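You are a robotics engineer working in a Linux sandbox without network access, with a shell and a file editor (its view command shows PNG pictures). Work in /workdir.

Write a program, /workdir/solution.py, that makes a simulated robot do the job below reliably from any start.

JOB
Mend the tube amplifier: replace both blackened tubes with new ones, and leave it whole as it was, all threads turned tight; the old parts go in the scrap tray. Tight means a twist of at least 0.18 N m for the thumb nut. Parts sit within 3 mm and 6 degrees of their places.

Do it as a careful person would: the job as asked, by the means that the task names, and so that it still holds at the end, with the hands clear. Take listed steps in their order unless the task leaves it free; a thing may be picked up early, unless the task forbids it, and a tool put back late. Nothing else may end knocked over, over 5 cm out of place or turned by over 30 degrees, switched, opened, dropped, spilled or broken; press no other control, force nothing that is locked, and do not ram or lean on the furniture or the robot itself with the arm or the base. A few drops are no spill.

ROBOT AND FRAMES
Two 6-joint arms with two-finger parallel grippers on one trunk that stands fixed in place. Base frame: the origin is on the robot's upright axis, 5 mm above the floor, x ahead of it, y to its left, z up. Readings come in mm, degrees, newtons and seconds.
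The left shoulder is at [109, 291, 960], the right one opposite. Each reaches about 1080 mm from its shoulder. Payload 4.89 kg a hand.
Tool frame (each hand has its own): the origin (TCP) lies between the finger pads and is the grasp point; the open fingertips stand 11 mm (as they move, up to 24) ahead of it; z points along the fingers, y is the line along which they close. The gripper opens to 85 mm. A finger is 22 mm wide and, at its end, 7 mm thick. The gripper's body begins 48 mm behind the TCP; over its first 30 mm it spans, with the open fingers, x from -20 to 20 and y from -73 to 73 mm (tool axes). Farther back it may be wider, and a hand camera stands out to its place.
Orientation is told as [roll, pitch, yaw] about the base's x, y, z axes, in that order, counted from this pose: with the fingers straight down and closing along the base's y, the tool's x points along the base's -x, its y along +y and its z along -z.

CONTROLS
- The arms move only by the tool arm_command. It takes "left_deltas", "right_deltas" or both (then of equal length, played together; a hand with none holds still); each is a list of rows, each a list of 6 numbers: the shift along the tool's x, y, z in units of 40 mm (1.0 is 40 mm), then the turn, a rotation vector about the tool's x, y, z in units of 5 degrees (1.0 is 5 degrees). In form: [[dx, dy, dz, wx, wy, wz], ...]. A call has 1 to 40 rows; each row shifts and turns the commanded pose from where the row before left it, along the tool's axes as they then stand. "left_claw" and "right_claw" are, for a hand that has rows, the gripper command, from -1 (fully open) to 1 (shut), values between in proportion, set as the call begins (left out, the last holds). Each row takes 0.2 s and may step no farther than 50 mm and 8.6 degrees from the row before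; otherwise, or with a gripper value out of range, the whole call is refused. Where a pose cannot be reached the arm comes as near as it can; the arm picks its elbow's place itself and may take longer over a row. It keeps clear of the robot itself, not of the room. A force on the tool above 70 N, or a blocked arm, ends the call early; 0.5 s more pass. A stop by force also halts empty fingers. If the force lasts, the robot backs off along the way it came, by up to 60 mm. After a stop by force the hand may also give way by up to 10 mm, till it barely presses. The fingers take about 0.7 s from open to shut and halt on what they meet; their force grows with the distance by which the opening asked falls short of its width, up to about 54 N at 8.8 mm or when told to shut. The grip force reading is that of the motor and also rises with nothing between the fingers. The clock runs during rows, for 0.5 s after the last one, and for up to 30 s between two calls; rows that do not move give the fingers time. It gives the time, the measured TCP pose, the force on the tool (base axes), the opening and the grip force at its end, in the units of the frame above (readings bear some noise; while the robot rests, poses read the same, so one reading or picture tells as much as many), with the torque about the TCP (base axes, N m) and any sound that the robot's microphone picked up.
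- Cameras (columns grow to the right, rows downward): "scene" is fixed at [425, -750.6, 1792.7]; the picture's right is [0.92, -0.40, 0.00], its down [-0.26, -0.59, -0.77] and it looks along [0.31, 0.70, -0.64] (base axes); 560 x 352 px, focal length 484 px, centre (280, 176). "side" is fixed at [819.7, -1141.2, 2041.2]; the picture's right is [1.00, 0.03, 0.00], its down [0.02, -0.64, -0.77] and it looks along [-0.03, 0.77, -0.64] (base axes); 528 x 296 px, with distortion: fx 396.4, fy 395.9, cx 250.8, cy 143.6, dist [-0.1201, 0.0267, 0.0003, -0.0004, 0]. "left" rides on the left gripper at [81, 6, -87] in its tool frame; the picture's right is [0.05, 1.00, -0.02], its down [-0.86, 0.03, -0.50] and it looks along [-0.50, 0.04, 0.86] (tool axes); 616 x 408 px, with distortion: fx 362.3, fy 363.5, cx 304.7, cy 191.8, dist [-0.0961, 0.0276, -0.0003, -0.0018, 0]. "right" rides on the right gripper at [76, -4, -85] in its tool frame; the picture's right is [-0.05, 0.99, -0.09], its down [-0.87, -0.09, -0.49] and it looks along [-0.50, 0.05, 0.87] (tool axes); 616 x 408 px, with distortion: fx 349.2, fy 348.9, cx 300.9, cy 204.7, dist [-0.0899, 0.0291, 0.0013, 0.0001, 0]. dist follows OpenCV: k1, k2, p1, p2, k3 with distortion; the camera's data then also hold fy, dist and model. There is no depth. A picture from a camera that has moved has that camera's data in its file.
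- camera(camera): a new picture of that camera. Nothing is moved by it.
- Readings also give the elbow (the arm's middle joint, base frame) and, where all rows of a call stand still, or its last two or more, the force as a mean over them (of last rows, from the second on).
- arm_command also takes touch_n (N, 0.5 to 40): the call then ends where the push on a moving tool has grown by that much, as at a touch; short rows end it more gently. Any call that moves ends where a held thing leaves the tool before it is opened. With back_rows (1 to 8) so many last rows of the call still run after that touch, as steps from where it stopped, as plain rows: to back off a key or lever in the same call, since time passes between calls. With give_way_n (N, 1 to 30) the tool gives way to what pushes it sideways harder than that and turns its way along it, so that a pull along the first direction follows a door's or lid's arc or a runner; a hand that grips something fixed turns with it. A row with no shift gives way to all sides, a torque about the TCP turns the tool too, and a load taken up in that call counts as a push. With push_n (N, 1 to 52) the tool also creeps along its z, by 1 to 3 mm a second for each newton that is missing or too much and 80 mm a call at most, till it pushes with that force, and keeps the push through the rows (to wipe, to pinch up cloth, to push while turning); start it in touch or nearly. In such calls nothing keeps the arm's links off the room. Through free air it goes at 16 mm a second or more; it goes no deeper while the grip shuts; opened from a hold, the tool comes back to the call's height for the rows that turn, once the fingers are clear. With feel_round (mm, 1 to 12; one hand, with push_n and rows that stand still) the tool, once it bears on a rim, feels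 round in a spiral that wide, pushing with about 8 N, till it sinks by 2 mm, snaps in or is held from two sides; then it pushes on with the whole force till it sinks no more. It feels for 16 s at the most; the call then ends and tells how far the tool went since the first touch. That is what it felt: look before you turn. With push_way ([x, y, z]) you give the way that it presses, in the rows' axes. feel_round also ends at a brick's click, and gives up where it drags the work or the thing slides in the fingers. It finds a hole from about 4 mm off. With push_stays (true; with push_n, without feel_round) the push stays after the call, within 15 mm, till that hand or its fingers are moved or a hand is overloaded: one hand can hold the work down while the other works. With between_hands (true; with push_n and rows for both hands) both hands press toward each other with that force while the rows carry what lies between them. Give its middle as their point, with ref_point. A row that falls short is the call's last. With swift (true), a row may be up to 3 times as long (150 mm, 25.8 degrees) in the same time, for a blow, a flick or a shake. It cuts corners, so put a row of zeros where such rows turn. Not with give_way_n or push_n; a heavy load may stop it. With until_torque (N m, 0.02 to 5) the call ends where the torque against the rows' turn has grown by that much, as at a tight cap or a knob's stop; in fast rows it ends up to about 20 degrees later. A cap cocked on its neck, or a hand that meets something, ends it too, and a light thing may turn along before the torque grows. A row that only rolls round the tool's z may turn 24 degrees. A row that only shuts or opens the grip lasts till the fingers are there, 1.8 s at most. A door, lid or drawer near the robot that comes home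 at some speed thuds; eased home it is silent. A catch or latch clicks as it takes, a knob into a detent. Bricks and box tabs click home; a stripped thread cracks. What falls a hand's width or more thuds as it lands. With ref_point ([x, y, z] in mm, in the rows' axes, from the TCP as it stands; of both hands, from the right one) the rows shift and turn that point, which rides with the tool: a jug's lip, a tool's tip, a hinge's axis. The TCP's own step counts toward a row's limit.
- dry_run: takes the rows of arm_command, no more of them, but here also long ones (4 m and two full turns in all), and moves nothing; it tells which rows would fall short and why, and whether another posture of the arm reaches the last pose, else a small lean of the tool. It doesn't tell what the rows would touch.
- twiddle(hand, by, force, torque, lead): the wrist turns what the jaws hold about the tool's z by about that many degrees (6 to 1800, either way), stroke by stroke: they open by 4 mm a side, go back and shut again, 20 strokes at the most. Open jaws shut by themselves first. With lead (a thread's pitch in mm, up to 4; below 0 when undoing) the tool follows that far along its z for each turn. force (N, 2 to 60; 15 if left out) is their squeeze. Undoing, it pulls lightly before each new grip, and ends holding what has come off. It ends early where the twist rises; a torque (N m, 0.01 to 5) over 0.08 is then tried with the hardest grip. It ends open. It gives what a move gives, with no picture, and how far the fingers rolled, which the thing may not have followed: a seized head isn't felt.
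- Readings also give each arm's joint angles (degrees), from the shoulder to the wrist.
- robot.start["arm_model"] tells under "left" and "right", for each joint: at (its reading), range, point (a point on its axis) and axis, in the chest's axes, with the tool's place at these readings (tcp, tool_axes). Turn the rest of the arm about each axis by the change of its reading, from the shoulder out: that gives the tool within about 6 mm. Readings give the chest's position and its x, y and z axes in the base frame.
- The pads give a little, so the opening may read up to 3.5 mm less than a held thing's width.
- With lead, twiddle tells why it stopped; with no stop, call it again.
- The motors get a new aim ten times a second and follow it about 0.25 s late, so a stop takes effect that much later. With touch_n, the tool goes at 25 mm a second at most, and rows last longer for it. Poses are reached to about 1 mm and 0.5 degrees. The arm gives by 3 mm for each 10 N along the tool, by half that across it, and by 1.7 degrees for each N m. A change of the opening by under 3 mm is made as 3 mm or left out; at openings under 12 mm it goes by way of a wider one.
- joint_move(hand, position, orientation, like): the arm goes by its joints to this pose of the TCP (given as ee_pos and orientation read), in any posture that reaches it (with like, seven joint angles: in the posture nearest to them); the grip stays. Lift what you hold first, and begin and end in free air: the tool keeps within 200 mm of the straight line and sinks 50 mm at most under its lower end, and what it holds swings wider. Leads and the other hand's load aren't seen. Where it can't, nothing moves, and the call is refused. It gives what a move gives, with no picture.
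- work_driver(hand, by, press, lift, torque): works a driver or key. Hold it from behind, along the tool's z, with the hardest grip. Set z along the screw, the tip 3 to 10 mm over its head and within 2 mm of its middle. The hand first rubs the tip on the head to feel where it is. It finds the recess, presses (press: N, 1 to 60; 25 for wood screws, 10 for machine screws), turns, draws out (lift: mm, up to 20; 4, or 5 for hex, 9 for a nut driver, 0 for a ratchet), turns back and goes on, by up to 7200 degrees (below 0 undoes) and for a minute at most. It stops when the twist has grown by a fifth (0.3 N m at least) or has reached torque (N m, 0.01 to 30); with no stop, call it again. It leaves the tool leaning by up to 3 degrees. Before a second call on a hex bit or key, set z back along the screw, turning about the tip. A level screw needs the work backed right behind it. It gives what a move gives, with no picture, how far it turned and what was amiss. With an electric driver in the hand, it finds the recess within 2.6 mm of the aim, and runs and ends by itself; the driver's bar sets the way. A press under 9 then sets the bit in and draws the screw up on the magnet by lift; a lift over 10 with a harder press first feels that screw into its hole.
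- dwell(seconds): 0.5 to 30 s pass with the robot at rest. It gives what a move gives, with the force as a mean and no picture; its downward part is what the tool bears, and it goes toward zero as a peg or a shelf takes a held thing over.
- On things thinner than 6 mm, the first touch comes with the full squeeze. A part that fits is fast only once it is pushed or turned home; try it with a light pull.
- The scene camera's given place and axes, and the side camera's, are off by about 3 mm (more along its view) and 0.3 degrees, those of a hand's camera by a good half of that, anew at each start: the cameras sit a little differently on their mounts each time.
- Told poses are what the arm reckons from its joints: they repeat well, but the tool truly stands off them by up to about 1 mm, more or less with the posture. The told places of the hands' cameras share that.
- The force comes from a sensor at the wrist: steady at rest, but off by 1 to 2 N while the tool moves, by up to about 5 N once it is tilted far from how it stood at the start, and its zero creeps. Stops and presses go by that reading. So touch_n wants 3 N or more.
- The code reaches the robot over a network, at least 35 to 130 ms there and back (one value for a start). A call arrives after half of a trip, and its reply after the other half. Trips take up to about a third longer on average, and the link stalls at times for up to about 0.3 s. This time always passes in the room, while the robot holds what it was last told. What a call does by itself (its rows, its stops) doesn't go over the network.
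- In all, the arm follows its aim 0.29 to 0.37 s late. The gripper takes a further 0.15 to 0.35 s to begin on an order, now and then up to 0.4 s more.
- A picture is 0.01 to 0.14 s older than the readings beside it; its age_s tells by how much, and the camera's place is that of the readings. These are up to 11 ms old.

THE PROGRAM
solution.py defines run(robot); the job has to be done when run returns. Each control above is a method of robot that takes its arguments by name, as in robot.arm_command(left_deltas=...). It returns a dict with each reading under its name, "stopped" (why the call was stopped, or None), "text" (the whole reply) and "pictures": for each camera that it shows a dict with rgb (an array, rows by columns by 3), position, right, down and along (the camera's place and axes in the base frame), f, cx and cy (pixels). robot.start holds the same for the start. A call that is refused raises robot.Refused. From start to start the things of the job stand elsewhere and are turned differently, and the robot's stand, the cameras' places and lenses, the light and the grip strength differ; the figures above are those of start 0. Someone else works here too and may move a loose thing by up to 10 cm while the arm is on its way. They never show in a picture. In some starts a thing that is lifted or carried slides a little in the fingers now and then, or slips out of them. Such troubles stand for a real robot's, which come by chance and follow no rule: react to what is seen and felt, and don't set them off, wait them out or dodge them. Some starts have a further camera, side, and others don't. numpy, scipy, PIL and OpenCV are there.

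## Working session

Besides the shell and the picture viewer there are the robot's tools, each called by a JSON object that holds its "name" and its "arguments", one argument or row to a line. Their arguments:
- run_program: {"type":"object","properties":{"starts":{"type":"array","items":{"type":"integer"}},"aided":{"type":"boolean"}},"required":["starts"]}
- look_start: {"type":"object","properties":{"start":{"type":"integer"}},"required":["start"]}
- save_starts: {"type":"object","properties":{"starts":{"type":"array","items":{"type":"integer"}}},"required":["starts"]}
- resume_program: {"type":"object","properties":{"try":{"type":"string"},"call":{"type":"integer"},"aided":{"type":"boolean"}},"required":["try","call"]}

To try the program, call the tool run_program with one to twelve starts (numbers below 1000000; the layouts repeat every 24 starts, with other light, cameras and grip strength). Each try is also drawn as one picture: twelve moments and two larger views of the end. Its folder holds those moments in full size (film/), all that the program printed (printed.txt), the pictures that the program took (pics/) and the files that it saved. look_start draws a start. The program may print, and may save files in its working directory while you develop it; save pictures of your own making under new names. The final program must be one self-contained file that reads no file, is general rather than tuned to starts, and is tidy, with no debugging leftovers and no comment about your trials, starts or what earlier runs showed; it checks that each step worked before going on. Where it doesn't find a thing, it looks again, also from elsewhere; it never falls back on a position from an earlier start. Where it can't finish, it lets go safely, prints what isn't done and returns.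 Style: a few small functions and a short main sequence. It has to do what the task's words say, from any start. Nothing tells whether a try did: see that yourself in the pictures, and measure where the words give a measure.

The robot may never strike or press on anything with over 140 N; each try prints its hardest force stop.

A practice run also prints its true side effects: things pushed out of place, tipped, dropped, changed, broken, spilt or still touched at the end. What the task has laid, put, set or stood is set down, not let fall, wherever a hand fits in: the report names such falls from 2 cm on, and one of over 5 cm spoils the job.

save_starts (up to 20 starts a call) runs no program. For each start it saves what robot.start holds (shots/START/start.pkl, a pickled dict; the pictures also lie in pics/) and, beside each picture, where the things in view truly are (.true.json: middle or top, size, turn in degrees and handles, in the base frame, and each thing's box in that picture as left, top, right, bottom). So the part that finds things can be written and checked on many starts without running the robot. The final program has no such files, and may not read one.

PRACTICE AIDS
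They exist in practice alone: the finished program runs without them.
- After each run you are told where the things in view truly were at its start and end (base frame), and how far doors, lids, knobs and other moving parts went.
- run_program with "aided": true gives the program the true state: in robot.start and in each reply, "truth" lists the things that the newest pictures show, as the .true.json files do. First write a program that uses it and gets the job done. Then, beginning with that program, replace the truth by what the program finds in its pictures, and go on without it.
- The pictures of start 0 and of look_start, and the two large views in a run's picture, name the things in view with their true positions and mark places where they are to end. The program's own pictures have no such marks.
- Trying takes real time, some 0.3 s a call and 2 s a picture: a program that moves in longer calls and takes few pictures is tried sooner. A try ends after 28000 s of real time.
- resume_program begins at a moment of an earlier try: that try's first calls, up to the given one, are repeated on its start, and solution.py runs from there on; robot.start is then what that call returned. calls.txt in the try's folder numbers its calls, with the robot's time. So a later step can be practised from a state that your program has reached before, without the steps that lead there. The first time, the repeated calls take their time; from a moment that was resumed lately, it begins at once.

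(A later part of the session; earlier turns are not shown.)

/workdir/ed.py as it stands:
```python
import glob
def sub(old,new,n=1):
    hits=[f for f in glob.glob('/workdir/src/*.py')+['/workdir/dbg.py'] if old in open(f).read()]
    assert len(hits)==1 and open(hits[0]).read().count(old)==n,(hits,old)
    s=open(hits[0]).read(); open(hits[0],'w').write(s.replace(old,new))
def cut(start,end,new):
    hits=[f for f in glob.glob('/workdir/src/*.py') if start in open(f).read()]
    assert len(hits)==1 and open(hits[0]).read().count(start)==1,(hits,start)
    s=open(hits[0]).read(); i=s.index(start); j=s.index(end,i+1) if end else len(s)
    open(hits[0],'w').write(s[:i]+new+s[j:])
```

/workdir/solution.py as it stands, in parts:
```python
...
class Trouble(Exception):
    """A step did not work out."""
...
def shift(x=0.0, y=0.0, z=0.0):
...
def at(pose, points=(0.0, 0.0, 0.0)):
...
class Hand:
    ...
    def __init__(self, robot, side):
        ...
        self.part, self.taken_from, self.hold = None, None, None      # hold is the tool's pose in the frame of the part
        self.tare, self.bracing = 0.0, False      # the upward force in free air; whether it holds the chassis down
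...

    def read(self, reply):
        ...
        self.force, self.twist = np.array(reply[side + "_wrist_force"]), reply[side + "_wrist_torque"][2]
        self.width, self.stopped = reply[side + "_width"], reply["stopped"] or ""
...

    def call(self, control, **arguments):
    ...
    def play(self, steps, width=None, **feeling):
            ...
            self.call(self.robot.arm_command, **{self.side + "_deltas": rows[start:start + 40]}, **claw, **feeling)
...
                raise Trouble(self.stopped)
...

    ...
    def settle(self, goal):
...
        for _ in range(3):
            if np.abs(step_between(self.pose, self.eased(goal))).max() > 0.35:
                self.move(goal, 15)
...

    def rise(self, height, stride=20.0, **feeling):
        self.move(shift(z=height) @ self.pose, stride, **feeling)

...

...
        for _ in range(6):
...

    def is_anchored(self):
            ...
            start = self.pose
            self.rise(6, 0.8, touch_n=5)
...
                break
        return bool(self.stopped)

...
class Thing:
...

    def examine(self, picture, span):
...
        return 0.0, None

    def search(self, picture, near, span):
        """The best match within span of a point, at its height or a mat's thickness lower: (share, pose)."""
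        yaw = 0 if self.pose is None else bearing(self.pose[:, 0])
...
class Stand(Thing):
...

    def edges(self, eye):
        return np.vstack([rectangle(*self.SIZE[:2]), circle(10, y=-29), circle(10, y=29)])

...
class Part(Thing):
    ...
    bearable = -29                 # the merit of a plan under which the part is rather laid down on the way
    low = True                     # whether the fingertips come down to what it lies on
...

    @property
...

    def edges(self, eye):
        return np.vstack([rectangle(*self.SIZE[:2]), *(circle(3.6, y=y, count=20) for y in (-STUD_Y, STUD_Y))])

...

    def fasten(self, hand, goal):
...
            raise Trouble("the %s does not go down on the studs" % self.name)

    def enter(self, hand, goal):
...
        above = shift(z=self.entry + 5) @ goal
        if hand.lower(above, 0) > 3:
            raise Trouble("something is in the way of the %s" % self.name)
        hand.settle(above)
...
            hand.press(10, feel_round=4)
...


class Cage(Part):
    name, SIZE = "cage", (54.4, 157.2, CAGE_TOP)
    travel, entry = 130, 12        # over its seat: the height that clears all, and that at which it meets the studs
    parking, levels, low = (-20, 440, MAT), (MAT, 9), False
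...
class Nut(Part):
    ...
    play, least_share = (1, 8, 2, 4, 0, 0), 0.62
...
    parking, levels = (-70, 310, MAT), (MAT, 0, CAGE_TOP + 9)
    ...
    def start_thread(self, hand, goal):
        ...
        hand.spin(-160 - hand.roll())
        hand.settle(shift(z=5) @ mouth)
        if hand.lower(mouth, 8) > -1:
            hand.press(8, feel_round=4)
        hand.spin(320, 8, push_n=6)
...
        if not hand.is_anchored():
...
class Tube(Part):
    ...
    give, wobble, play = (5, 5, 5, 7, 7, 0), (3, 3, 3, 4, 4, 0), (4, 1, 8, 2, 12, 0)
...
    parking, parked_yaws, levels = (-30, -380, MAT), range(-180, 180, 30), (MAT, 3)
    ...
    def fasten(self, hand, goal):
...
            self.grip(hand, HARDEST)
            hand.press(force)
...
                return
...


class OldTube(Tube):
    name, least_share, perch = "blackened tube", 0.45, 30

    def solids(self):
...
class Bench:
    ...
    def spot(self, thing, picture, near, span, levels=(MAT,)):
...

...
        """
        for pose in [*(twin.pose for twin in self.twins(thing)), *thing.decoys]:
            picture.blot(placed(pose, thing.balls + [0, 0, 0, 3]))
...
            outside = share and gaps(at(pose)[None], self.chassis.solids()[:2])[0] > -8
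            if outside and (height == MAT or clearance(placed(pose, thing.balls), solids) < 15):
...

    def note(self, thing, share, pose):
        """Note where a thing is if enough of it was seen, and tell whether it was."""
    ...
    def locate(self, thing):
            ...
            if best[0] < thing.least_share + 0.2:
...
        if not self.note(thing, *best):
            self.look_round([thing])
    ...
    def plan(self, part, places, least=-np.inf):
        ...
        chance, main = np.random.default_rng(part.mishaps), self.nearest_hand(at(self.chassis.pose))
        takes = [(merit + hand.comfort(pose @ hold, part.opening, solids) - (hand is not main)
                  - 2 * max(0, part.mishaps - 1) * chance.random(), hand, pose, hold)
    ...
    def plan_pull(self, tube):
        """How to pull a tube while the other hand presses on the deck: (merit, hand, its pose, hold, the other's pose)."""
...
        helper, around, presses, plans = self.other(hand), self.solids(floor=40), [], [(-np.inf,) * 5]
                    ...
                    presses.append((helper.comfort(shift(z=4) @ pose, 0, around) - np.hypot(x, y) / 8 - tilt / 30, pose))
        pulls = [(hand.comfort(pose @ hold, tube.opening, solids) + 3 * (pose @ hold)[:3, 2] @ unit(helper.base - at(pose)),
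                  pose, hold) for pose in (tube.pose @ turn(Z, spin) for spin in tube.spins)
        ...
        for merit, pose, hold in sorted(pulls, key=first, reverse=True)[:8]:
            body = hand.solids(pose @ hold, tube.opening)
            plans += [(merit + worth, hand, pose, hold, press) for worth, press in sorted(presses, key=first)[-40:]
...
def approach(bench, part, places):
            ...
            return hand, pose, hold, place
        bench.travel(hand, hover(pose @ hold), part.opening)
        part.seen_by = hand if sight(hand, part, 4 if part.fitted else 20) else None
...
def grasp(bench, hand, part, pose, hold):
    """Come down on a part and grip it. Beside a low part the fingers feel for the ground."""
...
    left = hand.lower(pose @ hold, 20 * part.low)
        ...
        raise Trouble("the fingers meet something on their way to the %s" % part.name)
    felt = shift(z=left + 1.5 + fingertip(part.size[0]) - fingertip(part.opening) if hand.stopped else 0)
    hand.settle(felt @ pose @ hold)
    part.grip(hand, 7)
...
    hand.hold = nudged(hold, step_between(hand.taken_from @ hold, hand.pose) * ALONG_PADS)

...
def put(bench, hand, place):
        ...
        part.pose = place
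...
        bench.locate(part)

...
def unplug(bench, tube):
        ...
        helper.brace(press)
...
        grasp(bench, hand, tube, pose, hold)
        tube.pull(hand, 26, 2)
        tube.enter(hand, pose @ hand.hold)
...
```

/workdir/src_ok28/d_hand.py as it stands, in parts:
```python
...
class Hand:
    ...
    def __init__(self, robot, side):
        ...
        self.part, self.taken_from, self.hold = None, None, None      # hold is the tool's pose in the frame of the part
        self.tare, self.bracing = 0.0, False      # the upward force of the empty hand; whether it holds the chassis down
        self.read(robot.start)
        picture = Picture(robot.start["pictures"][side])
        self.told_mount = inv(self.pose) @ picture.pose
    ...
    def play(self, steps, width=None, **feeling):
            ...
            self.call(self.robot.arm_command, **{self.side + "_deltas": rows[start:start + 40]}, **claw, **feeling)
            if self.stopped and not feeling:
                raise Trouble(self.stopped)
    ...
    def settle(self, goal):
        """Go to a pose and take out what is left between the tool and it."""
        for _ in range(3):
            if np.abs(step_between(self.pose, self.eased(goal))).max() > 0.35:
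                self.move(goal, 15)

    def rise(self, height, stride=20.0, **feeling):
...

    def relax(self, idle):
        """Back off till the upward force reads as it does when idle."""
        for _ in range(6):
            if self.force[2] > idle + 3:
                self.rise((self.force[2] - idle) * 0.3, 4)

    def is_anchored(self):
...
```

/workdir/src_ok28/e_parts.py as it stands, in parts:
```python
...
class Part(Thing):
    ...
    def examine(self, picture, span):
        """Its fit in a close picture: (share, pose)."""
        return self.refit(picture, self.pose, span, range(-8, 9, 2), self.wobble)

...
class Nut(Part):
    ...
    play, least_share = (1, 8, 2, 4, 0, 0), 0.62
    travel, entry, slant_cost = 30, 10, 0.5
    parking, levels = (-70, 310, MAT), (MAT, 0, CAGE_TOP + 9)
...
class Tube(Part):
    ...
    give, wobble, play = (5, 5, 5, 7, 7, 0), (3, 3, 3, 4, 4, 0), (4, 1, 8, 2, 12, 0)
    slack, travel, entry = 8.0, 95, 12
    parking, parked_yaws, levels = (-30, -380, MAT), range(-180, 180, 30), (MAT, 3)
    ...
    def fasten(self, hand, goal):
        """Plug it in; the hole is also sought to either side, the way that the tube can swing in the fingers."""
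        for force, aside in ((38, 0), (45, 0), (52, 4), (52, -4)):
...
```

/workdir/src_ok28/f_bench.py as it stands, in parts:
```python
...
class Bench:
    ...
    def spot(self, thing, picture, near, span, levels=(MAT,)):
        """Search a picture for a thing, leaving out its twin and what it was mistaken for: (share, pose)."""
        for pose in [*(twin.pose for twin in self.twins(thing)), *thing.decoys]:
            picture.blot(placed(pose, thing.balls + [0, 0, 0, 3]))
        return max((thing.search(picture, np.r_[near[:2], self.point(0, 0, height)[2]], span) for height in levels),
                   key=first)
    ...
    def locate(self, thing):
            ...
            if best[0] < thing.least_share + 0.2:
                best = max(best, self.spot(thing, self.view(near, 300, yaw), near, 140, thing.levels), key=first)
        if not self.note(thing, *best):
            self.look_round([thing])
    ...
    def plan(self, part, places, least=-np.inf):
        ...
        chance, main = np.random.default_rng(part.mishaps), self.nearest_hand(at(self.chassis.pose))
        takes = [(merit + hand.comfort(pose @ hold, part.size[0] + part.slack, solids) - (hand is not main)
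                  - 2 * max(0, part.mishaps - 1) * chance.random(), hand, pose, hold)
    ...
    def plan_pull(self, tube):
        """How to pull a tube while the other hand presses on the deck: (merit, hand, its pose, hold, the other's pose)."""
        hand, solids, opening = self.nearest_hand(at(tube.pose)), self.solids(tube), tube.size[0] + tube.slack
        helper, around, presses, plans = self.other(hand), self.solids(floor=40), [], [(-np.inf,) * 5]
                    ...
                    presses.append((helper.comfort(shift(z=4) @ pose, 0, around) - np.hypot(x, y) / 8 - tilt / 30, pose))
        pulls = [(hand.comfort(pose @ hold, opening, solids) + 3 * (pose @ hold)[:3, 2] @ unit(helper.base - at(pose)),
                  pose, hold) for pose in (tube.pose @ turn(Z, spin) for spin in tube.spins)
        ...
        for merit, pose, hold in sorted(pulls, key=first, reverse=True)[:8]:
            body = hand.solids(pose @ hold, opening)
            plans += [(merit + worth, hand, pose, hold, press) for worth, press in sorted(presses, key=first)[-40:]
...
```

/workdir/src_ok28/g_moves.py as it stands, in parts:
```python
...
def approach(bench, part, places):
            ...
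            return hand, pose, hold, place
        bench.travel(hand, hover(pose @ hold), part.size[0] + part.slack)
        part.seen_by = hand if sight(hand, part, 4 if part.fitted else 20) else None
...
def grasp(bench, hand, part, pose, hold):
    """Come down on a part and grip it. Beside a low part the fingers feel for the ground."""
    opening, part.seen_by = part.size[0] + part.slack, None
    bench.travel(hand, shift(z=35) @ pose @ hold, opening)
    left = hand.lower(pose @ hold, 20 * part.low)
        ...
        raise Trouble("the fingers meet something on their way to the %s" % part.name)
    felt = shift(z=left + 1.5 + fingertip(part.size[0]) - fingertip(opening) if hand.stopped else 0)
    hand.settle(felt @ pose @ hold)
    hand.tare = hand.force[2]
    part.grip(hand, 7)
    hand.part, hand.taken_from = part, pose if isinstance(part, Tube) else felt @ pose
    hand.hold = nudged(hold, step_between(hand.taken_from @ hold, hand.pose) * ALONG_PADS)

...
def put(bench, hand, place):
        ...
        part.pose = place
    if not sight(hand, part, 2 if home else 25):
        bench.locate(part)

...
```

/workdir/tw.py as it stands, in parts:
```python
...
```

```bash
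cd /workdir && cat > e31.py <<'E'
from ed import *
import glob,re
# hand
sub("""        self.tare, self.bracing = 0.0, False      # the upward force of the empty hand; whether it holds the chassis down
""","""        self.tare, self.bracing = 0.0, False      # the upward force of the empty hand; whether it holds the chassis down
        self.heard = ""
""")
sub("""        self.width, self.stopped = reply[side + "_width"], reply["stopped"] or ""
""","""        self.width, self.stopped = reply[side + "_width"], reply["stopped"] or ""
        self.heard += str(reply.get("heard") or "")
""")
sub("if self.stopped and not feeling:","""if self.stopped and not feeling or "left the tool" in self.stopped:""")
sub("""        self.rise(6, 0.8, touch_n=5)
        return bool(self.stopped)
""","""        for _ in range(3):
            start = self.pose
            self.rise(6, 0.8, touch_n=5)
            if not self.stopped or self.over(start) < 1:
                break
        return bool(self.stopped)
""")
sub('''    def relax(self, idle):
        """Back off till the upward force reads as it does when idle."""
        for _ in range(6):
            if self.force[2] > idle + 3:
                self.rise((self.force[2] - idle) * 0.3, 4)
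''','''    def relax(self):
        """Back off till the hand no longer presses."""
        for _ in range(6):
            if self.force[2] > self.tare + 3:
                self.rise((self.force[2] - self.tare) * 0.3, 4)
''')
sub("# the upward force of the empty hand;","# the upward force in free air;")
sub('''        """Go to a pose and take out what is left between the tool and it."""
        for _ in range(3):
            if np.abs(step_between(self.pose, self.eased(goal))).max() > 0.35:
                self.move(goal, 15)
''','''        """Go just to a pose in free air, and note how the force reads there."""
        for _ in range(3):
            if np.abs(step_between(self.pose, self.eased(goal))).max() > 0.35:
                self.move(goal, 15)
        self.tare = self.force[2]
''')
sub("""    hand.tare = hand.force[2]
""","")
sub("""        hand.settle(shift(z=5) @ mouth)
        idle = hand.force[2]
""","""        hand.settle(shift(z=5) @ mouth)
""")
sub("""        hand.spin(320, 8, push_n=6)
        hand.relax(idle)""","""        hand.spin(320, 8, push_n=6)
        hand.relax()""")
cut('''    def fasten(self, hand, goal):
        self.enter(hand, goal)''',"\n\nclass Cage",'''    def fasten(self, hand, goal):
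        if abs(self.enter(hand, goal)) > 5.5:
            raise Trouble("the %s does not go down on the studs" % self.name)

    def enter(self, hand, goal):
        """Lower it to its seat, feeling for the way in if it stops on a rim: the height left over the seat."""
        above = shift(z=self.entry + 5) @ goal
        if hand.lower(above, 0) > 3:
            raise Trouble("something is in the way of the %s" % self.name)
        hand.settle(above)
        if hand.lower(goal, 7) > self.entry / 2:
            hand.press(10, feel_round=4)
        hand.relax()
        return hand.over(goal)
''')
cut('''        """Plug it in; the hole''',"\n\nclass OldTube",'''        """Seek the hole along the way that the tube can swing in the fingers, let it right itself, and press it home."""
        if all(self.enter(hand, shift(*aside * np.cross(goal[:3, 1], Z)) @ goal) > 6 for aside in (0, 0, 4, -4)):
            raise Trouble("the tube does not find its socket")
        for force in (38, 52, 52):
            hand.grip(self.size[0] + 5)
            self.grip(hand, HARDEST)
            hand.press(force)
            hand.relax()
            if ("snap" in hand.heard or force > 38) and hand.is_anchored():
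                return
            hand.lower(hand.pose, 10)
        raise Trouble("the tube does not snap into its socket")
''')
sub("""    hand.part, hand.taken_from = part, pose if isinstance(part, Tube) else felt @ pose
""","""    hand.part, hand.heard, hand.taken_from = part, "", pose if isinstance(part, Tube) else felt @ pose
""")
# opening
sub('''    def edges(self, eye):
        return np.vstack([rectangle(*self.SIZE[:2]), *(circle(3.6''','''    @property
    def opening(self):
        return self.size[0] + self.slack

    def edges(self, eye):
        return np.vstack([rectangle(*self.SIZE[:2]), *(circle(3.6''')
sub("""    opening, part.seen_by = part.size[0] + part.slack, None
    bench.travel(hand, shift(z=35) @ pose @ hold, opening)""","""    part.seen_by = None
    bench.travel(hand, shift(z=35) @ pose @ hold, part.opening)""")
sub("fingertip(opening)","fingertip(part.opening)")
sub("hover(pose @ hold), part.size[0] + part.slack)","hover(pose @ hold), part.opening)")
sub("hand.comfort(pose @ hold, part.size[0] + part.slack, solids)","hand.comfort(pose @ hold, part.opening, solids)")
sub("hand, solids, opening = self.nearest_hand(at(tube.pose)), self.solids(tube), tube.size[0] + tube.slack","hand, solids = self.nearest_hand(at(tube.pose)), self.solids(tube)")
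sub("hand.comfort(pose @ hold, opening, solids)","hand.comfort(pose @ hold, tube.opening, solids)")
sub("hand.solids(pose @ hold, opening)","hand.solids(pose @ hold, tube.opening)")
sub("""        grasp(bench, hand, tube, pose, hold)
""","""        bench.travel(hand, hover(pose @ hold), tube.opening)
        grasp(bench, hand, tube, pose, hold)
""")
# sightings
sub('''    def search(self, picture, near, span):
        """The best match within span''','''    def examine(self, picture, span):
        """Its fit in a close picture, within span of where it is believed to be: (share, pose)."""
        return 0.0, None

    def search(self, picture, near, span):
        """The best match within span''')
sub('''        """Its fit in a close picture: (share, pose)."""
''','')
cut("        return max((thing.search(picture, np.r_[near[:2]","    def note(",'''        found, solids = [(0.0, None)], self.chassis.solids()
        for height in levels:
            share, pose = thing.search(picture, np.r_[near[:2], self.point(0, 0, height)[2]], span)
            outside = share and gaps(at(pose)[None], solids[:2])[0] > -8
            if outside and (height == MAT or clearance(placed(pose, thing.balls), solids) < thing.leeway):
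                found.append((share, pose))
        return max(found, key=first)

''')
sub('''        """Search a picture for a thing, leaving out its twin and what it was mistaken for: (share, pose)."""''',
'''        """Search a picture for a thing on the ground or on the chassis: (share, pose).

        Its twin and what it was mistaken for are left out.
        """''')
sub("found, solids = [(0.0, None)], self.chassis.solids()","found, solids = [(0.0, None)], self.solids(thing)")
sub("gaps(at(pose)[None], solids[:2])[0] > -8","gaps(at(pose)[None], self.chassis.solids()[:2])[0] > -8")
sub("solids) < thing.leeway)","solids) < 15)")
sub("""                best = max(best, self.spot(thing, self.view(near, 300, yaw), near, 140, thing.levels), key=first)
""","""                picture = self.view(near, 300, yaw)
                best = max(best, self.spot(thing, picture, near, 140, thing.levels), thing.examine(picture, 4), key=first)
""")
sub("""    if not sight(hand, part, 2 if home else 25):
""","""    if not (home and part.locks or sight(hand, part, 2 if home else 25)):
""")
sub("""    low = True                     # whether the fingertips come down to what it lies on
""","""    low = True                     # whether the fingertips come down to what it lies on
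    locks = False                  # whether it is felt to sit fast in its seat
""")
sub("travel, entry, slant_cost = 30, 10, 0.5","travel, entry, slant_cost, locks = 30, 10, 0.5, True")
sub("slack, travel, entry = 8.0, 95, 12","slack, travel, entry, locks = 8.0, 95, 12, True")
E
python e31.py && ./build.py dbg && python -m pyflakes solution.py 2>&1 | head; ./lg.py 028_start48 122 146 | grep -v -E "settle|chassis" | cut -c1-130; ./lg.py 028_start58 148 158 | grep -v -E "settle|chassis" | cut -c1-130
```

```text
1582 lines 76717
python3.13: No module named pyflakes
122 loosen/spin l 14 -> [861.4 200.2 931.4] [0.3 -0.3 154.] F [-0.9 0. -0.8] w 24.0 g 19.4
123 rise/move l 9 {touch_n: 5} -> [861.6 200.1 936.4] [0.3 -0.3 153.9] F [-0.1 0.1 -0.1] w 24.0 g 18.8
124 rise/move l 8 {touch_n: 9} -> [861.4 200.3 966.8] [0.3 -0.4 153.9] F [-0.7 0.1 -0.7] w 24.0 g 19.1
 take part in tool [0.3 -0. 12.3] y90.0 z[0.01 0. -1.]
125 put/travel l 22 -> [858.7 252.2 980.7] [0.2 -0.1 135.] F [-0.2 -0.4 -0.3] w 20.0 g 0.1 STOP4 the held thing left the tool; the
## Trying anew, as STOP4 the held thing left the tool; the comman
126 release/grip l 1 W32.2 -> [858.6 252. 980.8] [0.1 -0.1 135.] F [-0.1 -0.5 -0.1] w 32.0 g 0.1
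127 rise/move l 4 -> [858.3 252. 1021.] [0.1 -0.1 135.] F [-0.6 -0.1 -0.4] w 32.4 g 0.1
128 release/move l 3 -> [858.3 252. 1055.5] [0.2 -0.2 135.] F [0. 0.2 -0.9] w 32.4 g 0.1
129 view/travel l 16 W85.0 -> [815.7 235.6 1160.8] [-0.1 -0.2 16.5] F [-0.4 0.5 -0.3] w 85.2 g 0.0
 spot thumb nut 0.90 [859.8 230.5 911.4] y-165.0 z[0. -0. 1.] cpu1.3
 plan thumb nut -4.4 left slant 0 take [-0.1 0. -71.] put [0. -0. -3.3] at [777.8 533.6 756.7] y-73.7 
132 approach/travel l 15 W37.2 -> [859.2 229. 999.4] [0.1 0.2 -75.2] F [-0.2 0.7 0.1] w 37.6 g 0.1
 refit thumb nut 0.86 [861. 231.1 899.4] y15.0 z[-0. 0. -1.]
 refit thumb nut 0.75 [860.7 232.3 911.4] y-165.0 z[0. -0. 1.]
 plan thumb nut ()
 plan thumb nut -10.0 left slant 128 take [-28.1 -45.8 53.4] put [29.9 -24.7 -36.] at [782. 532.5 756.5] y166.3 z[0.97 -0.24 0.]
134 grasp/travel l 23 W37.2 -> [864.4 244.6 958.4] [0.9 52.1 75.8] F [-1. 0.6 2.1] w 37.6 g 0.0
135 grasp/lower l 25 {touch_n: 4} -> [865. 243.6 921.8] [0.2 52. 75.2] F [-1.1 1.3 2.9] w 37.6 g 0.0 STOP15 
139 grip/grip l 1 W18.2 -> [864. 243.7 924.] [0.1 52. 75.1] F [-1. 0.8 1.7] w 26.0 g 44.0
140 rise/move l 4 -> [863.8 243.8 954.1] [0.1 52. 75.1] F [-0.9 0.9 1.5] w 26.0 g 43.7
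 take part in tool [-10.7 0. 24.8] y-180.0 z[-0.79 0. 0.62]
141 put/travel l 23 -> [759. 537.2 809.] [-0.4 -37.8 -13.4] F [-0.8 0.4 -0.2] w 26.0 g 43.4
 check_hold True 0.56 part in tool [-10.7 0.1 23.7] y-180.0 z[-0.79 0.01 0.62]
143 put/move l 2 -> [760. 538.2 808.9] [0.3 -38.3 -14.3] F [-1. -0.2 -0.2] w 26.0 g 43.5
144 put/lower l 28 {touch_n: 4} -> [758.6 538.6 770.2] [-0.3 -38.1 -13.9] F [-0.5 -0.4 0.3] w 26.0 g 44.0 STOP14 
145 release/grip l 1 W32.2 -> [758.6 538.6 770.2] [-0.3 -38.1 -13.9] F [-0.9 -0.1 -0.2] w 32.8 g 0.0
146 rise/move l 4 -> [758.6 538.6 810.] [-0.4 -38. -13.9] F [-1.1 -0.2 -0.9] w 32.8 g 0.0
148 put/travel l 17 -> [913.5 502.5 818.6] [-0.3 0. -13.5] F [0. 0.2 1.1] w 14.5 g 0.1 STOP17 the held thing left the tool; the co
## Trying anew, as STOP17 the held thing left the tool; the comman
149 release/grip l 1 W28.6 -> [913.4 502.3 818.8] [-0.3 -0.1 -13.4] F [-0.4 0.3 1.] w 28.3 g 0.1
150 rise/move l 4 -> [913.3 502.6 858.8] [-0.3 -0.1 -13.4] F [0.5 0.7 -0.1] w 28.3 g 0.0
151 release/move l 3 -> [913.5 502.4 893.5] [-0.3 -0.1 -13.4] F [0.3 0.8 0.5] w 28.3 g 0.1
152 view/travel l 5 W85.0 -> [870.6 513.3 994.7] [0.2 0.1 -13.4] F [0.9 0. 0.9] w 85.1 g 0.0
 spot retainer bar 1.00 [910.3 502.5 762.3] y-104.8 z[0. -0. 1.] cpu2.3
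 plan retainer bar -3.9 left slant 0 take [-0.3 0.1 -29.3] put [0. -0. -28.1] at [913.6 502.5 762.5] y-103.6 
155 approach/travel l 17 W33.6 -> [910.3 504.9 853.8] [0.4 0.5 -14.6] F [0.4 0.1 1.1] w 33.6 g 0.0
 refit retainer bar 1.00 [911.3 503.4 763.1] y-104.8 z[0. -0. 1.]
 plan retainer bar -3.8 left slant 0 take [-0.3 0.1 -29.4] put [0. -0. -28.1] at [913.6 502.5 762.5] y-103.6 
157 grasp/travel l 3 W33.6 -> [911.4 503.3 814.] [-0.3 0.5 -14.6] F [1. 0.2 1.1] w 33.6 g 0.1
158 grasp/lower l 24 {touch_n: 4} -> [911.1 503.3 777.7] [0. 0.2 -14.6] F [-0.1 -0.6 1.8] w 33.6 g 0.1 STOP13 
```

{"name": "run_program", "arguments": {
  "starts": [52,58,60,59,63,64,66,67,72,74],
  "aided": true
}}

```text
start 52: the program ran to its end; ended at 1217 s after 587 calls; force stops 0; side effects: none; picture: runs/029_start52/film.png
truly, at the start (base frame, mm): tube cage middle [870.0, 170.0, 852.0], turned -75.0 degrees; red-based tube middle [942.0, -52.0, 761.0], turned 174.0 degrees; red-based tube middle [925.0, -146.0, 761.0], turned -168.0 degrees; thumb nut middle [855.0, 230.0, 913.0], turned 122.0 degrees; thumb nut middle [886.0, 110.0, 912.0], turned -75.0 degrees; blackened tube middle [863.0, 196.0, 844.0], turned -75.0 degrees; blackened tube middle [877.0, 144.0, 844.0], turned -75.0 degrees; scrap tray top [773.0, -60.0, 749.0], turned -66.0 degrees
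truly, at the end (base frame, mm): tube cage middle [871.0, 170.0, 851.0], turned -75.0 degrees; red-based tube middle [879.0, 143.0, 844.0], turned -70.0 degrees; red-based tube middle [865.0, 195.0, 844.0], turned -96.0 degrees; thumb nut middle [856.0, 229.0, 912.0], turned -123.0 degrees; thumb nut middle [888.0, 109.0, 912.0], turned -158.0 degrees; blackened tube middle [763.0, -35.0, 765.0], turned -76.0 degrees; blackened tube middle [776.0, -81.0, 765.0], turned -39.0 degrees; scrap tray top [773.0, -59.0, 749.0], turned -66.0 degrees
[586 1213s] done to step 13

start 58: the program ran to its end; ended at 1262 s after 700 calls; force stops 0; side effects: none; picture: runs/029_start58/film.png
truly, at the start (base frame, mm): tube cage middle [908.0, 263.0, 858.0], turned -103.0 degrees; red-based tube middle [946.0, 70.0, 770.0], turned 63.0 degrees; red-based tube middle [772.0, -148.0, 761.0], turned -120.0 degrees; thumb nut middle [922.0, 321.0, 918.0], turned -43.0 degrees; thumb nut middle [894.0, 204.0, 917.0], turned 2.0 degrees; blackened tube middle [914.0, 288.0, 850.0], turned -103.0 degrees; blackened tube middle [902.0, 237.0, 850.0], turned -103.0 degrees; scrap tray top [762.0, 88.0, 759.0], turned 167.0 degrees
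truly, at the end (base frame, mm): tube retainer middle [908.0, 262.0, 900.0], turned -104.0 degrees; tube cage middle [908.0, 262.0, 858.0], turned -105.0 degrees; red-based tube middle [914.0, 288.0, 850.0], turned -138.0 degrees; red-based tube middle [902.0, 236.0, 850.0], turned 147.0 degrees; thumb nut middle [922.0, 321.0, 917.0], turned -79.0 degrees; thumb nut middle [894.0, 203.0, 917.0], turned -71.0 degrees; blackened tube middle [789.0, 80.0, 774.0], turned 169.0 degrees; blackened tube middle [738.0, 91.0, 774.0], turned -34.0 degrees; scrap tray top [762.0, 88.0, 759.0], turned 167.0 degrees
[699 1258s] done to step 13

start 60: the program ran to its end; ended at 1209 s after 614 calls; force stops 0; side effects: none; picture: runs/029_start60/film.png
truly, at the start (base frame, mm): tube cage middle [764.0, 325.0, 854.0], turned -89.0 degrees; red-based tube middle [890.0, 145.0, 764.0], turned -113.0 degrees; red-based tube middle [865.0, 46.0, 765.0], turned 95.0 degrees; thumb nut middle [763.0, 386.0, 914.0], turned 17.0 degrees; thumb nut middle [765.0, 264.0, 914.0], turned -89.0 degrees; blackened tube middle [764.0, 351.0, 846.0], turned -89.0 degrees; blackened tube middle [764.0, 298.0, 846.0], turned -89.0 degrees; scrap tray top [696.0, 122.0, 754.0], turned 68.0 degrees; amplifier chassis middle [757.0, 364.0, 834.0], turned -89.0 degrees
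truly, at the end (base frame, mm): tube retainer middle [763.0, 324.0, 897.0], turned -90.0 degrees; tube cage middle [764.0, 326.0, 854.0], turned -89.0 degrees; red-based tube middle [763.0, 352.0, 846.0], turned -154.0 degrees; red-based tube middle [764.0, 299.0, 846.0], turned -85.0 degrees; thumb nut middle [763.0, 386.0, 914.0], turned 44.0 degrees; thumb nut middle [764.0, 264.0, 914.0], turned -132.0 degrees; blackened tube middle [686.0, 95.0, 769.0], turned 79.0 degrees; blackened tube middle [706.0, 144.0, 769.0], turned 58.0 degrees; scrap tray top [696.0, 122.0, 754.0], turned 68.0 degrees
[477 1000s] Trying anew, as the fingers have missed the thumb nut
[613 1206s] done to step 13

start 59: the program ran to its end; ended at 1288 s after 721 calls; force stops 0; side effects: none; picture: runs/029_start59/film.png
truly, at the start (base frame, mm): tube cage middle [873.0, 80.0, 846.0], turned -94.0 degrees; red-based tube middle [838.0, -93.0, 789.0], turned -13.0 degrees; red-based tube middle [841.0, -218.0, 754.0], turned 173.0 degrees; thumb nut middle [877.0, 138.0, 903.0], turned 77.0 degrees; thumb nut middle [870.0, 23.0, 903.0], turned 143.0 degrees; blackened tube middle [875.0, 105.0, 839.0], turned -94.0 degrees; blackened tube middle [872.0, 55.0, 839.0], turned -94.0 degrees; scrap tray top [751.0, -98.0, 752.0], turned 80.0 degrees
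truly, at the end (base frame, mm): tube retainer middle [873.0, 81.0, 886.0], turned -94.0 degrees; tube cage middle [874.0, 82.0, 846.0], turned -94.0 degrees; red-based tube middle [872.0, 56.0, 839.0], turned -100.0 degrees; red-based tube middle [875.0, 106.0, 839.0], turned -161.0 degrees; thumb nut middle [877.0, 138.0, 902.0], turned -50.0 degrees; thumb nut middle [869.0, 24.0, 902.0], turned -3.0 degrees; blackened tube middle [752.0, -67.0, 766.0], turned -93.0 degrees; blackened tube middle [749.0, -116.0, 766.0], turned -76.0 degrees; scrap tray top [751.0, -97.0, 752.0], turned 80.0 degrees
[269 612s] Trying anew, as stopped in row 5 (left hand): the held thing left the tool; the commanded pose is now the measured one
[378 811s] Trying anew, as stopped in row 5 (left hand): the held thing left the tool; the commanded pose is now the measured one
[720 1284s] done to step 13

start 63: the program ran to its end; ended at 1440 s after 780 calls; force stops 0; side effects: none; picture: runs/029_start63/film.png
truly, at the start (base frame, mm): tube cage middle [888.0, 360.0, 859.0], turned -115.0 degrees; red-based tube middle [979.0, 253.0, 769.0], turned -115.0 degrees; red-based tube middle [921.0, 62.0, 769.0], turned 97.0 degrees; thumb nut middle [914.0, 416.0, 920.0], turned -174.0 degrees; thumb nut middle [861.0, 304.0, 919.0], turned -115.0 degrees; blackened tube middle [899.0, 384.0, 851.0], turned -115.0 degrees; blackened tube middle [876.0, 336.0, 851.0], turned -115.0 degrees; scrap tray top [765.0, 36.0, 755.0], turned 43.0 degrees
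truly, at the end (base frame, mm): tube cage middle [889.0, 359.0, 859.0], turned -115.0 degrees; red-based tube middle [876.0, 334.0, 851.0], turned -131.0 degrees; red-based tube middle [899.0, 383.0, 851.0], turned -144.0 degrees; thumb nut middle [914.0, 415.0, 919.0], turned -103.0 degrees; thumb nut middle [861.0, 303.0, 919.0], turned -145.0 degrees; blackened tube middle [767.0, 29.0, 770.0], turned -49.0 degrees; blackened tube middle [790.0, 7.0, 769.0], turned -31.0 degrees; scrap tray top [766.0, 32.0, 755.0], turned 43.0 degrees
[59 146s] Trying anew, as stopped in row 23 (left hand): the held thing left the tool; the commanded pose is now the measured one
[779 1436s] done to step 13

start 64: the program ran to its end; ended at 1327 s after 686 calls; force stops 0; side effects: none; picture: runs/029_start64/film.png
truly, at the start (base frame, mm): tube cage middle [848.0, 155.0, 864.0], turned -93.0 degrees; red-based tube middle [875.0, 1.0, 774.0], turned 143.0 degrees; red-based tube middle [878.0, -94.0, 774.0], turned -116.0 degrees; thumb nut middle [851.0, 216.0, 924.0], turned -93.0 degrees; thumb nut middle [844.0, 93.0, 924.0], turned -93.0 degrees; blackened tube middle [849.0, 181.0, 856.0], turned -93.0 degrees; blackened tube middle [846.0, 128.0, 856.0], turned -93.0 degrees; scrap tray top [722.0, -39.0, 762.0], turned 51.0 degrees; amplifier chassis middle [844.0, 195.0, 844.0], turned -93.0 degrees; scrap tray middle [722.0, -39.0, 773.0], turned 51.0 degrees; teal band t-shirt middle [680.0, -430.0, 781.0], its own corners (two of the hem, then the upper outer ends) [[601.0, -419.0, 751.0], [674.0, -425.0, 751.0], [709.0, -537.0, 751.0], [641.0, -344.0, 751.0]], the middle of its top edge [757.0, -469.0, 755.0], 20% lying open
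truly, at the end (base frame, mm): tube retainer middle [852.0, 146.0, 907.0], turned -90.0 degrees; tube cage middle [853.0, 146.0, 864.0], turned -90.0 degrees; red-based tube middle [852.0, 174.0, 856.0], turned 99.0 degrees; red-based tube middle [852.0, 120.0, 856.0], turned -62.0 degrees; thumb nut middle [852.0, 208.0, 924.0], turned -178.0 degrees; thumb nut middle [852.0, 85.0, 924.0], turned -155.0 degrees; blackened tube middle [736.0, -19.0, 778.0], turned 60.0 degrees; blackened tube middle [706.0, -61.0, 778.0], turned -120.0 degrees; scrap tray top [723.0, -39.0, 762.0], turned 51.0 degrees; teal band t-shirt middle [680.0, -430.0, 781.0], its own corners (two of the hem, then the upper outer ends) [[601.0, -419.0, 751.0], [674.0, -425.0, 751.0], [709.0, -537.0, 751.0], [641.0, -344.0, 751.0]], the middle of its top edge [757.0, -469.0, 755.0], 20% lying open
[685 1323s] done to step 13

start 66: the program ran to its end; ended at 1328 s after 671 calls; force stops 0; side effects: none; picture: runs/029_start66/film.png
truly, at the start (base frame, mm): tube cage middle [814.0, 118.0, 856.0], turned -110.0 degrees; red-based tube middle [931.0, -67.0, 763.0], turned -105.0 degrees; red-based tube middle [831.0, -192.0, 763.0], turned -71.0 degrees; thumb nut middle [833.0, 172.0, 912.0], turned -110.0 degrees; thumb nut middle [795.0, 63.0, 913.0], turned 144.0 degrees; blackened tube middle [822.0, 141.0, 849.0], turned -110.0 degrees; blackened tube middle [805.0, 94.0, 849.0], turned -110.0 degrees; scrap tray top [723.0, -29.0, 761.0], turned 83.0 degrees; amplifier chassis middle [821.0, 155.0, 837.0], turned -110.0 degrees
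truly, at the end (base frame, mm): tube cage middle [816.0, 118.0, 856.0], turned -110.0 degrees; red-based tube middle [823.0, 142.0, 849.0], turned -136.0 degrees; red-based tube middle [806.0, 94.0, 849.0], turned -29.0 degrees; thumb nut middle [834.0, 172.0, 912.0], turned -108.0 degrees; thumb nut middle [795.0, 63.0, 912.0], turned -92.0 degrees; blackened tube middle [728.0, 8.0, 776.0], turned -90.0 degrees; blackened tube middle [720.0, -48.0, 776.0], turned -90.0 degrees; scrap tray top [724.0, -27.0, 761.0], turned 83.0 degrees; teal band t-shirt middle [673.0, -439.0, 781.0], its own corners (two of the hem, then the upper outer ends) [[595.0, -426.0, 750.0], [667.0, -433.0, 750.0], [700.0, -545.0, 750.0], [636.0, -352.0, 750.0]], the middle of its top edge [750.0, -478.0, 754.0], 20% lying open
[350 794s] Trying anew, as the fingers have missed the new tube
[670 1324s] done to step 13

start 67: the program ran to its end; ended at 1276 s after 661 calls; force stops 0; side effects: none; picture: runs/029_start67/film.png
truly, at the start (base frame, mm): tube cage middle [739.0, 363.0, 842.0], turned -63.0 degrees; red-based tube middle [924.0, 269.0, 747.0], turned 106.0 degrees; red-based tube middle [837.0, 0.0, 748.0], turned -101.0 degrees; thumb nut middle [712.0, 415.0, 900.0], turned -63.0 degrees; thumb nut middle [766.0, 310.0, 901.0], turned 152.0 degrees; blackened tube middle [727.0, 385.0, 835.0], turned -63.0 degrees; blackened tube middle [750.0, 340.0, 835.0], turned -63.0 degrees; scrap tray top [733.0, 154.0, 745.0], turned 25.0 degrees
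truly, at the end (base frame, mm): tube cage middle [740.0, 364.0, 842.0], turned -63.0 degrees; red-based tube middle [751.0, 341.0, 835.0], turned -144.0 degrees; red-based tube middle [728.0, 386.0, 835.0], turned 57.0 degrees; thumb nut middle [712.0, 416.0, 900.0], turned 74.0 degrees; thumb nut middle [766.0, 311.0, 900.0], turned -5.0 degrees; blackened tube middle [755.0, 165.0, 760.0], turned 34.0 degrees; blackened tube middle [708.0, 142.0, 760.0], turned -145.0 degrees; scrap tray top [734.0, 154.0, 745.0], turned 25.0 degrees; amplifier chassis middle [717.0, 394.0, 823.0], turned -63.0 degrees
[70 175s] Trying anew, as stopped in row 15 (left hand): the held thing left the tool; the commanded pose is now the measured one
[660 1273s] done to step 13

start 72: the program ran to its end; ended at 1370 s after 704 calls; force stops 0; side effects: none; picture: runs/029_start72/film.png
truly, at the start (base frame, mm): tube cage middle [843.0, 258.0, 846.0], turned -73.0 degrees; red-based tube middle [838.0, 67.0, 787.0], turned -53.0 degrees; red-based tube middle [931.0, -25.0, 759.0], turned -101.0 degrees; thumb nut middle [826.0, 316.0, 905.0], turned -73.0 degrees; thumb nut middle [860.0, 200.0, 906.0], turned -165.0 degrees; blackened tube middle [836.0, 283.0, 839.0], turned -73.0 degrees; blackened tube middle [851.0, 233.0, 839.0], turned -73.0 degrees; scrap tray top [743.0, 63.0, 748.0], turned 93.0 degrees; scrap tray middle [743.0, 63.0, 759.0], turned 93.0 degrees
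truly, at the end (base frame, mm): tube cage middle [844.0, 258.0, 846.0], turned -74.0 degrees; red-based tube middle [851.0, 233.0, 839.0], turned -130.0 degrees; red-based tube middle [836.0, 283.0, 839.0], turned -132.0 degrees; thumb nut middle [827.0, 316.0, 905.0], turned -26.0 degrees; thumb nut middle [861.0, 201.0, 905.0], turned -78.0 degrees; blackened tube middle [742.0, 89.0, 763.0], turned 102.0 degrees; blackened tube middle [745.0, 40.0, 763.0], turned 168.0 degrees; scrap tray top [744.0, 63.0, 748.0], turned 93.0 degrees
[703 1366s] done to step 13

start 74: the program ran to its end; ended at 1225 s after 608 calls; force stops 0; side effects: none; picture: runs/029_start74/film.png
truly, at the start (base frame, mm): tube cage middle [855.0, 86.0, 844.0], turned -113.0 degrees; red-based tube middle [1058.0, -124.0, 752.0], turned -26.0 degrees; red-based tube middle [924.0, -144.0, 760.0], turned 80.0 degrees; thumb nut middle [878.0, 139.0, 901.0], turned -162.0 degrees; thumb nut middle [832.0, 33.0, 901.0], turned -112.0 degrees; blackened tube middle [865.0, 109.0, 837.0], turned -113.0 degrees; blackened tube middle [845.0, 63.0, 837.0], turned -113.0 degrees; scrap tray top [767.0, -170.0, 749.0], turned -126.0 degrees; scrap tray middle [767.0, -170.0, 760.0], turned -126.0 degrees
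truly, at the end (base frame, mm): tube cage middle [856.0, 86.0, 844.0], turned -114.0 degrees; red-based tube middle [846.0, 63.0, 837.0], turned -148.0 degrees; red-based tube middle [866.0, 109.0, 837.0], turned 57.0 degrees; thumb nut middle [879.0, 139.0, 901.0], turned -170.0 degrees; thumb nut middle [832.0, 33.0, 901.0], turned -116.0 degrees; blackened tube middle [753.0, -192.0, 764.0], turned -120.0 degrees; blackened tube middle [780.0, -150.0, 764.0], turned -117.0 degrees; scrap tray top [768.0, -170.0, 749.0], turned -126.0 degrees
[607 1221s] done to step 13
```

```bash
cd /workdir; cp -r src src_ok29; python sn.py 029; python tw.py 029 | sed -E 's/[0-9]+ strokes max \[[^]]*\] //g; s/029_start//; s/\[[^ ]* [^ ]* [^ ]* [^ ]* /[/g' | tr '\n' ';'; echo; grep -E "^    measure_chassis|STEP" runs/029_start64/log.txt | awk '/STEP/{s=$3} /measure/{print s,$2,$3,$5}' | tr '\n' ';'; echo; for s in 59 63 67; do grep -A9 "^## Trying" runs/029_start$s/log.txt | grep -E "spot" | cut -c1-90; done
```

```text
52  || [r35] S? || [r45] [r55] S?
58  || [l65] S? || [r55] f+ S?
59  || [l55] f+ S? || [l30] S?
60  || [l55] f+ S? || [l65] f+ S?
63  || [l120] [l35] S? || [l45] S?
64  || [l65] [l45] S? || [r55] [r55] S?
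66  || [r120] [l45] f+ S? || [r55] f- f- f+ [l120] [l55] f+ S?
67  || [l45] f+ S? || [l89] [l55] f+ S?
72  || [l55] S? || [l30] S?
74  || [r135] [l45] f+ S? || [r55] f+ S?
52 last19 [.37 .39 .52] || last17 [.47 .45 .46];58 last27 [.4 .43 .42] || last19 [.4 .39 .41];59 last29 [.37 .59 .57] || last3 [.95 .81 .71];60 last21 [.43 .38 .38] || last3 [.62 .45 .4];63 last24 [.41 .41 .37] || last29 [.43 .43 .41];64 last24 [.4 .46 .36] || last3 [.83 .66 .37];66 last29 [.38 .39 .45] || last13 [.37 .39 .45];67 last18 [.42 .36 .42] || last28 [.39 .39 .45];72 last17 [.43 .51 .4] || last17 [.39 .37 .45];74 last18 [.54 .51 .44] || last28 [.62 .46 .39];
4 [847.6 154.8 y-3.3;5 [847.8 154.9 y-3.3;6 [847.7 154.6 y-3.3;7 [848. 154.9 y-3.3;8 [848. 154.8 y-3.4;8 [852.7 146.5 y0.3;9 [852.7 146.5 y0.2;9 [853. 146.5 y0.3;10 [853.1 146.5 y0.2;11 [853.1 146.6 y0.2;12 [852.7 146.6 y0.2;13 [852.5 146.4 y0.1;
    spot new tube 0.77 [ 839.7 -241.1  757.9] y-72.7 z[-0.28  0.96  0.02] cpu1.4
    spot cage 0.94 [881.7 526.6 841.4] y90.1 z[ 0. -0.  1.] cpu1.0
    spot thumb nut 0.90 [949.4 593.  759.3] y168.6 z[-0.01  0.01  1.  ] cpu1.8
    spot thumb nut 0.90 [639.2 559.4 747.1] y33.4 z[-0.02 -0.    1.  ] cpu1.8
```

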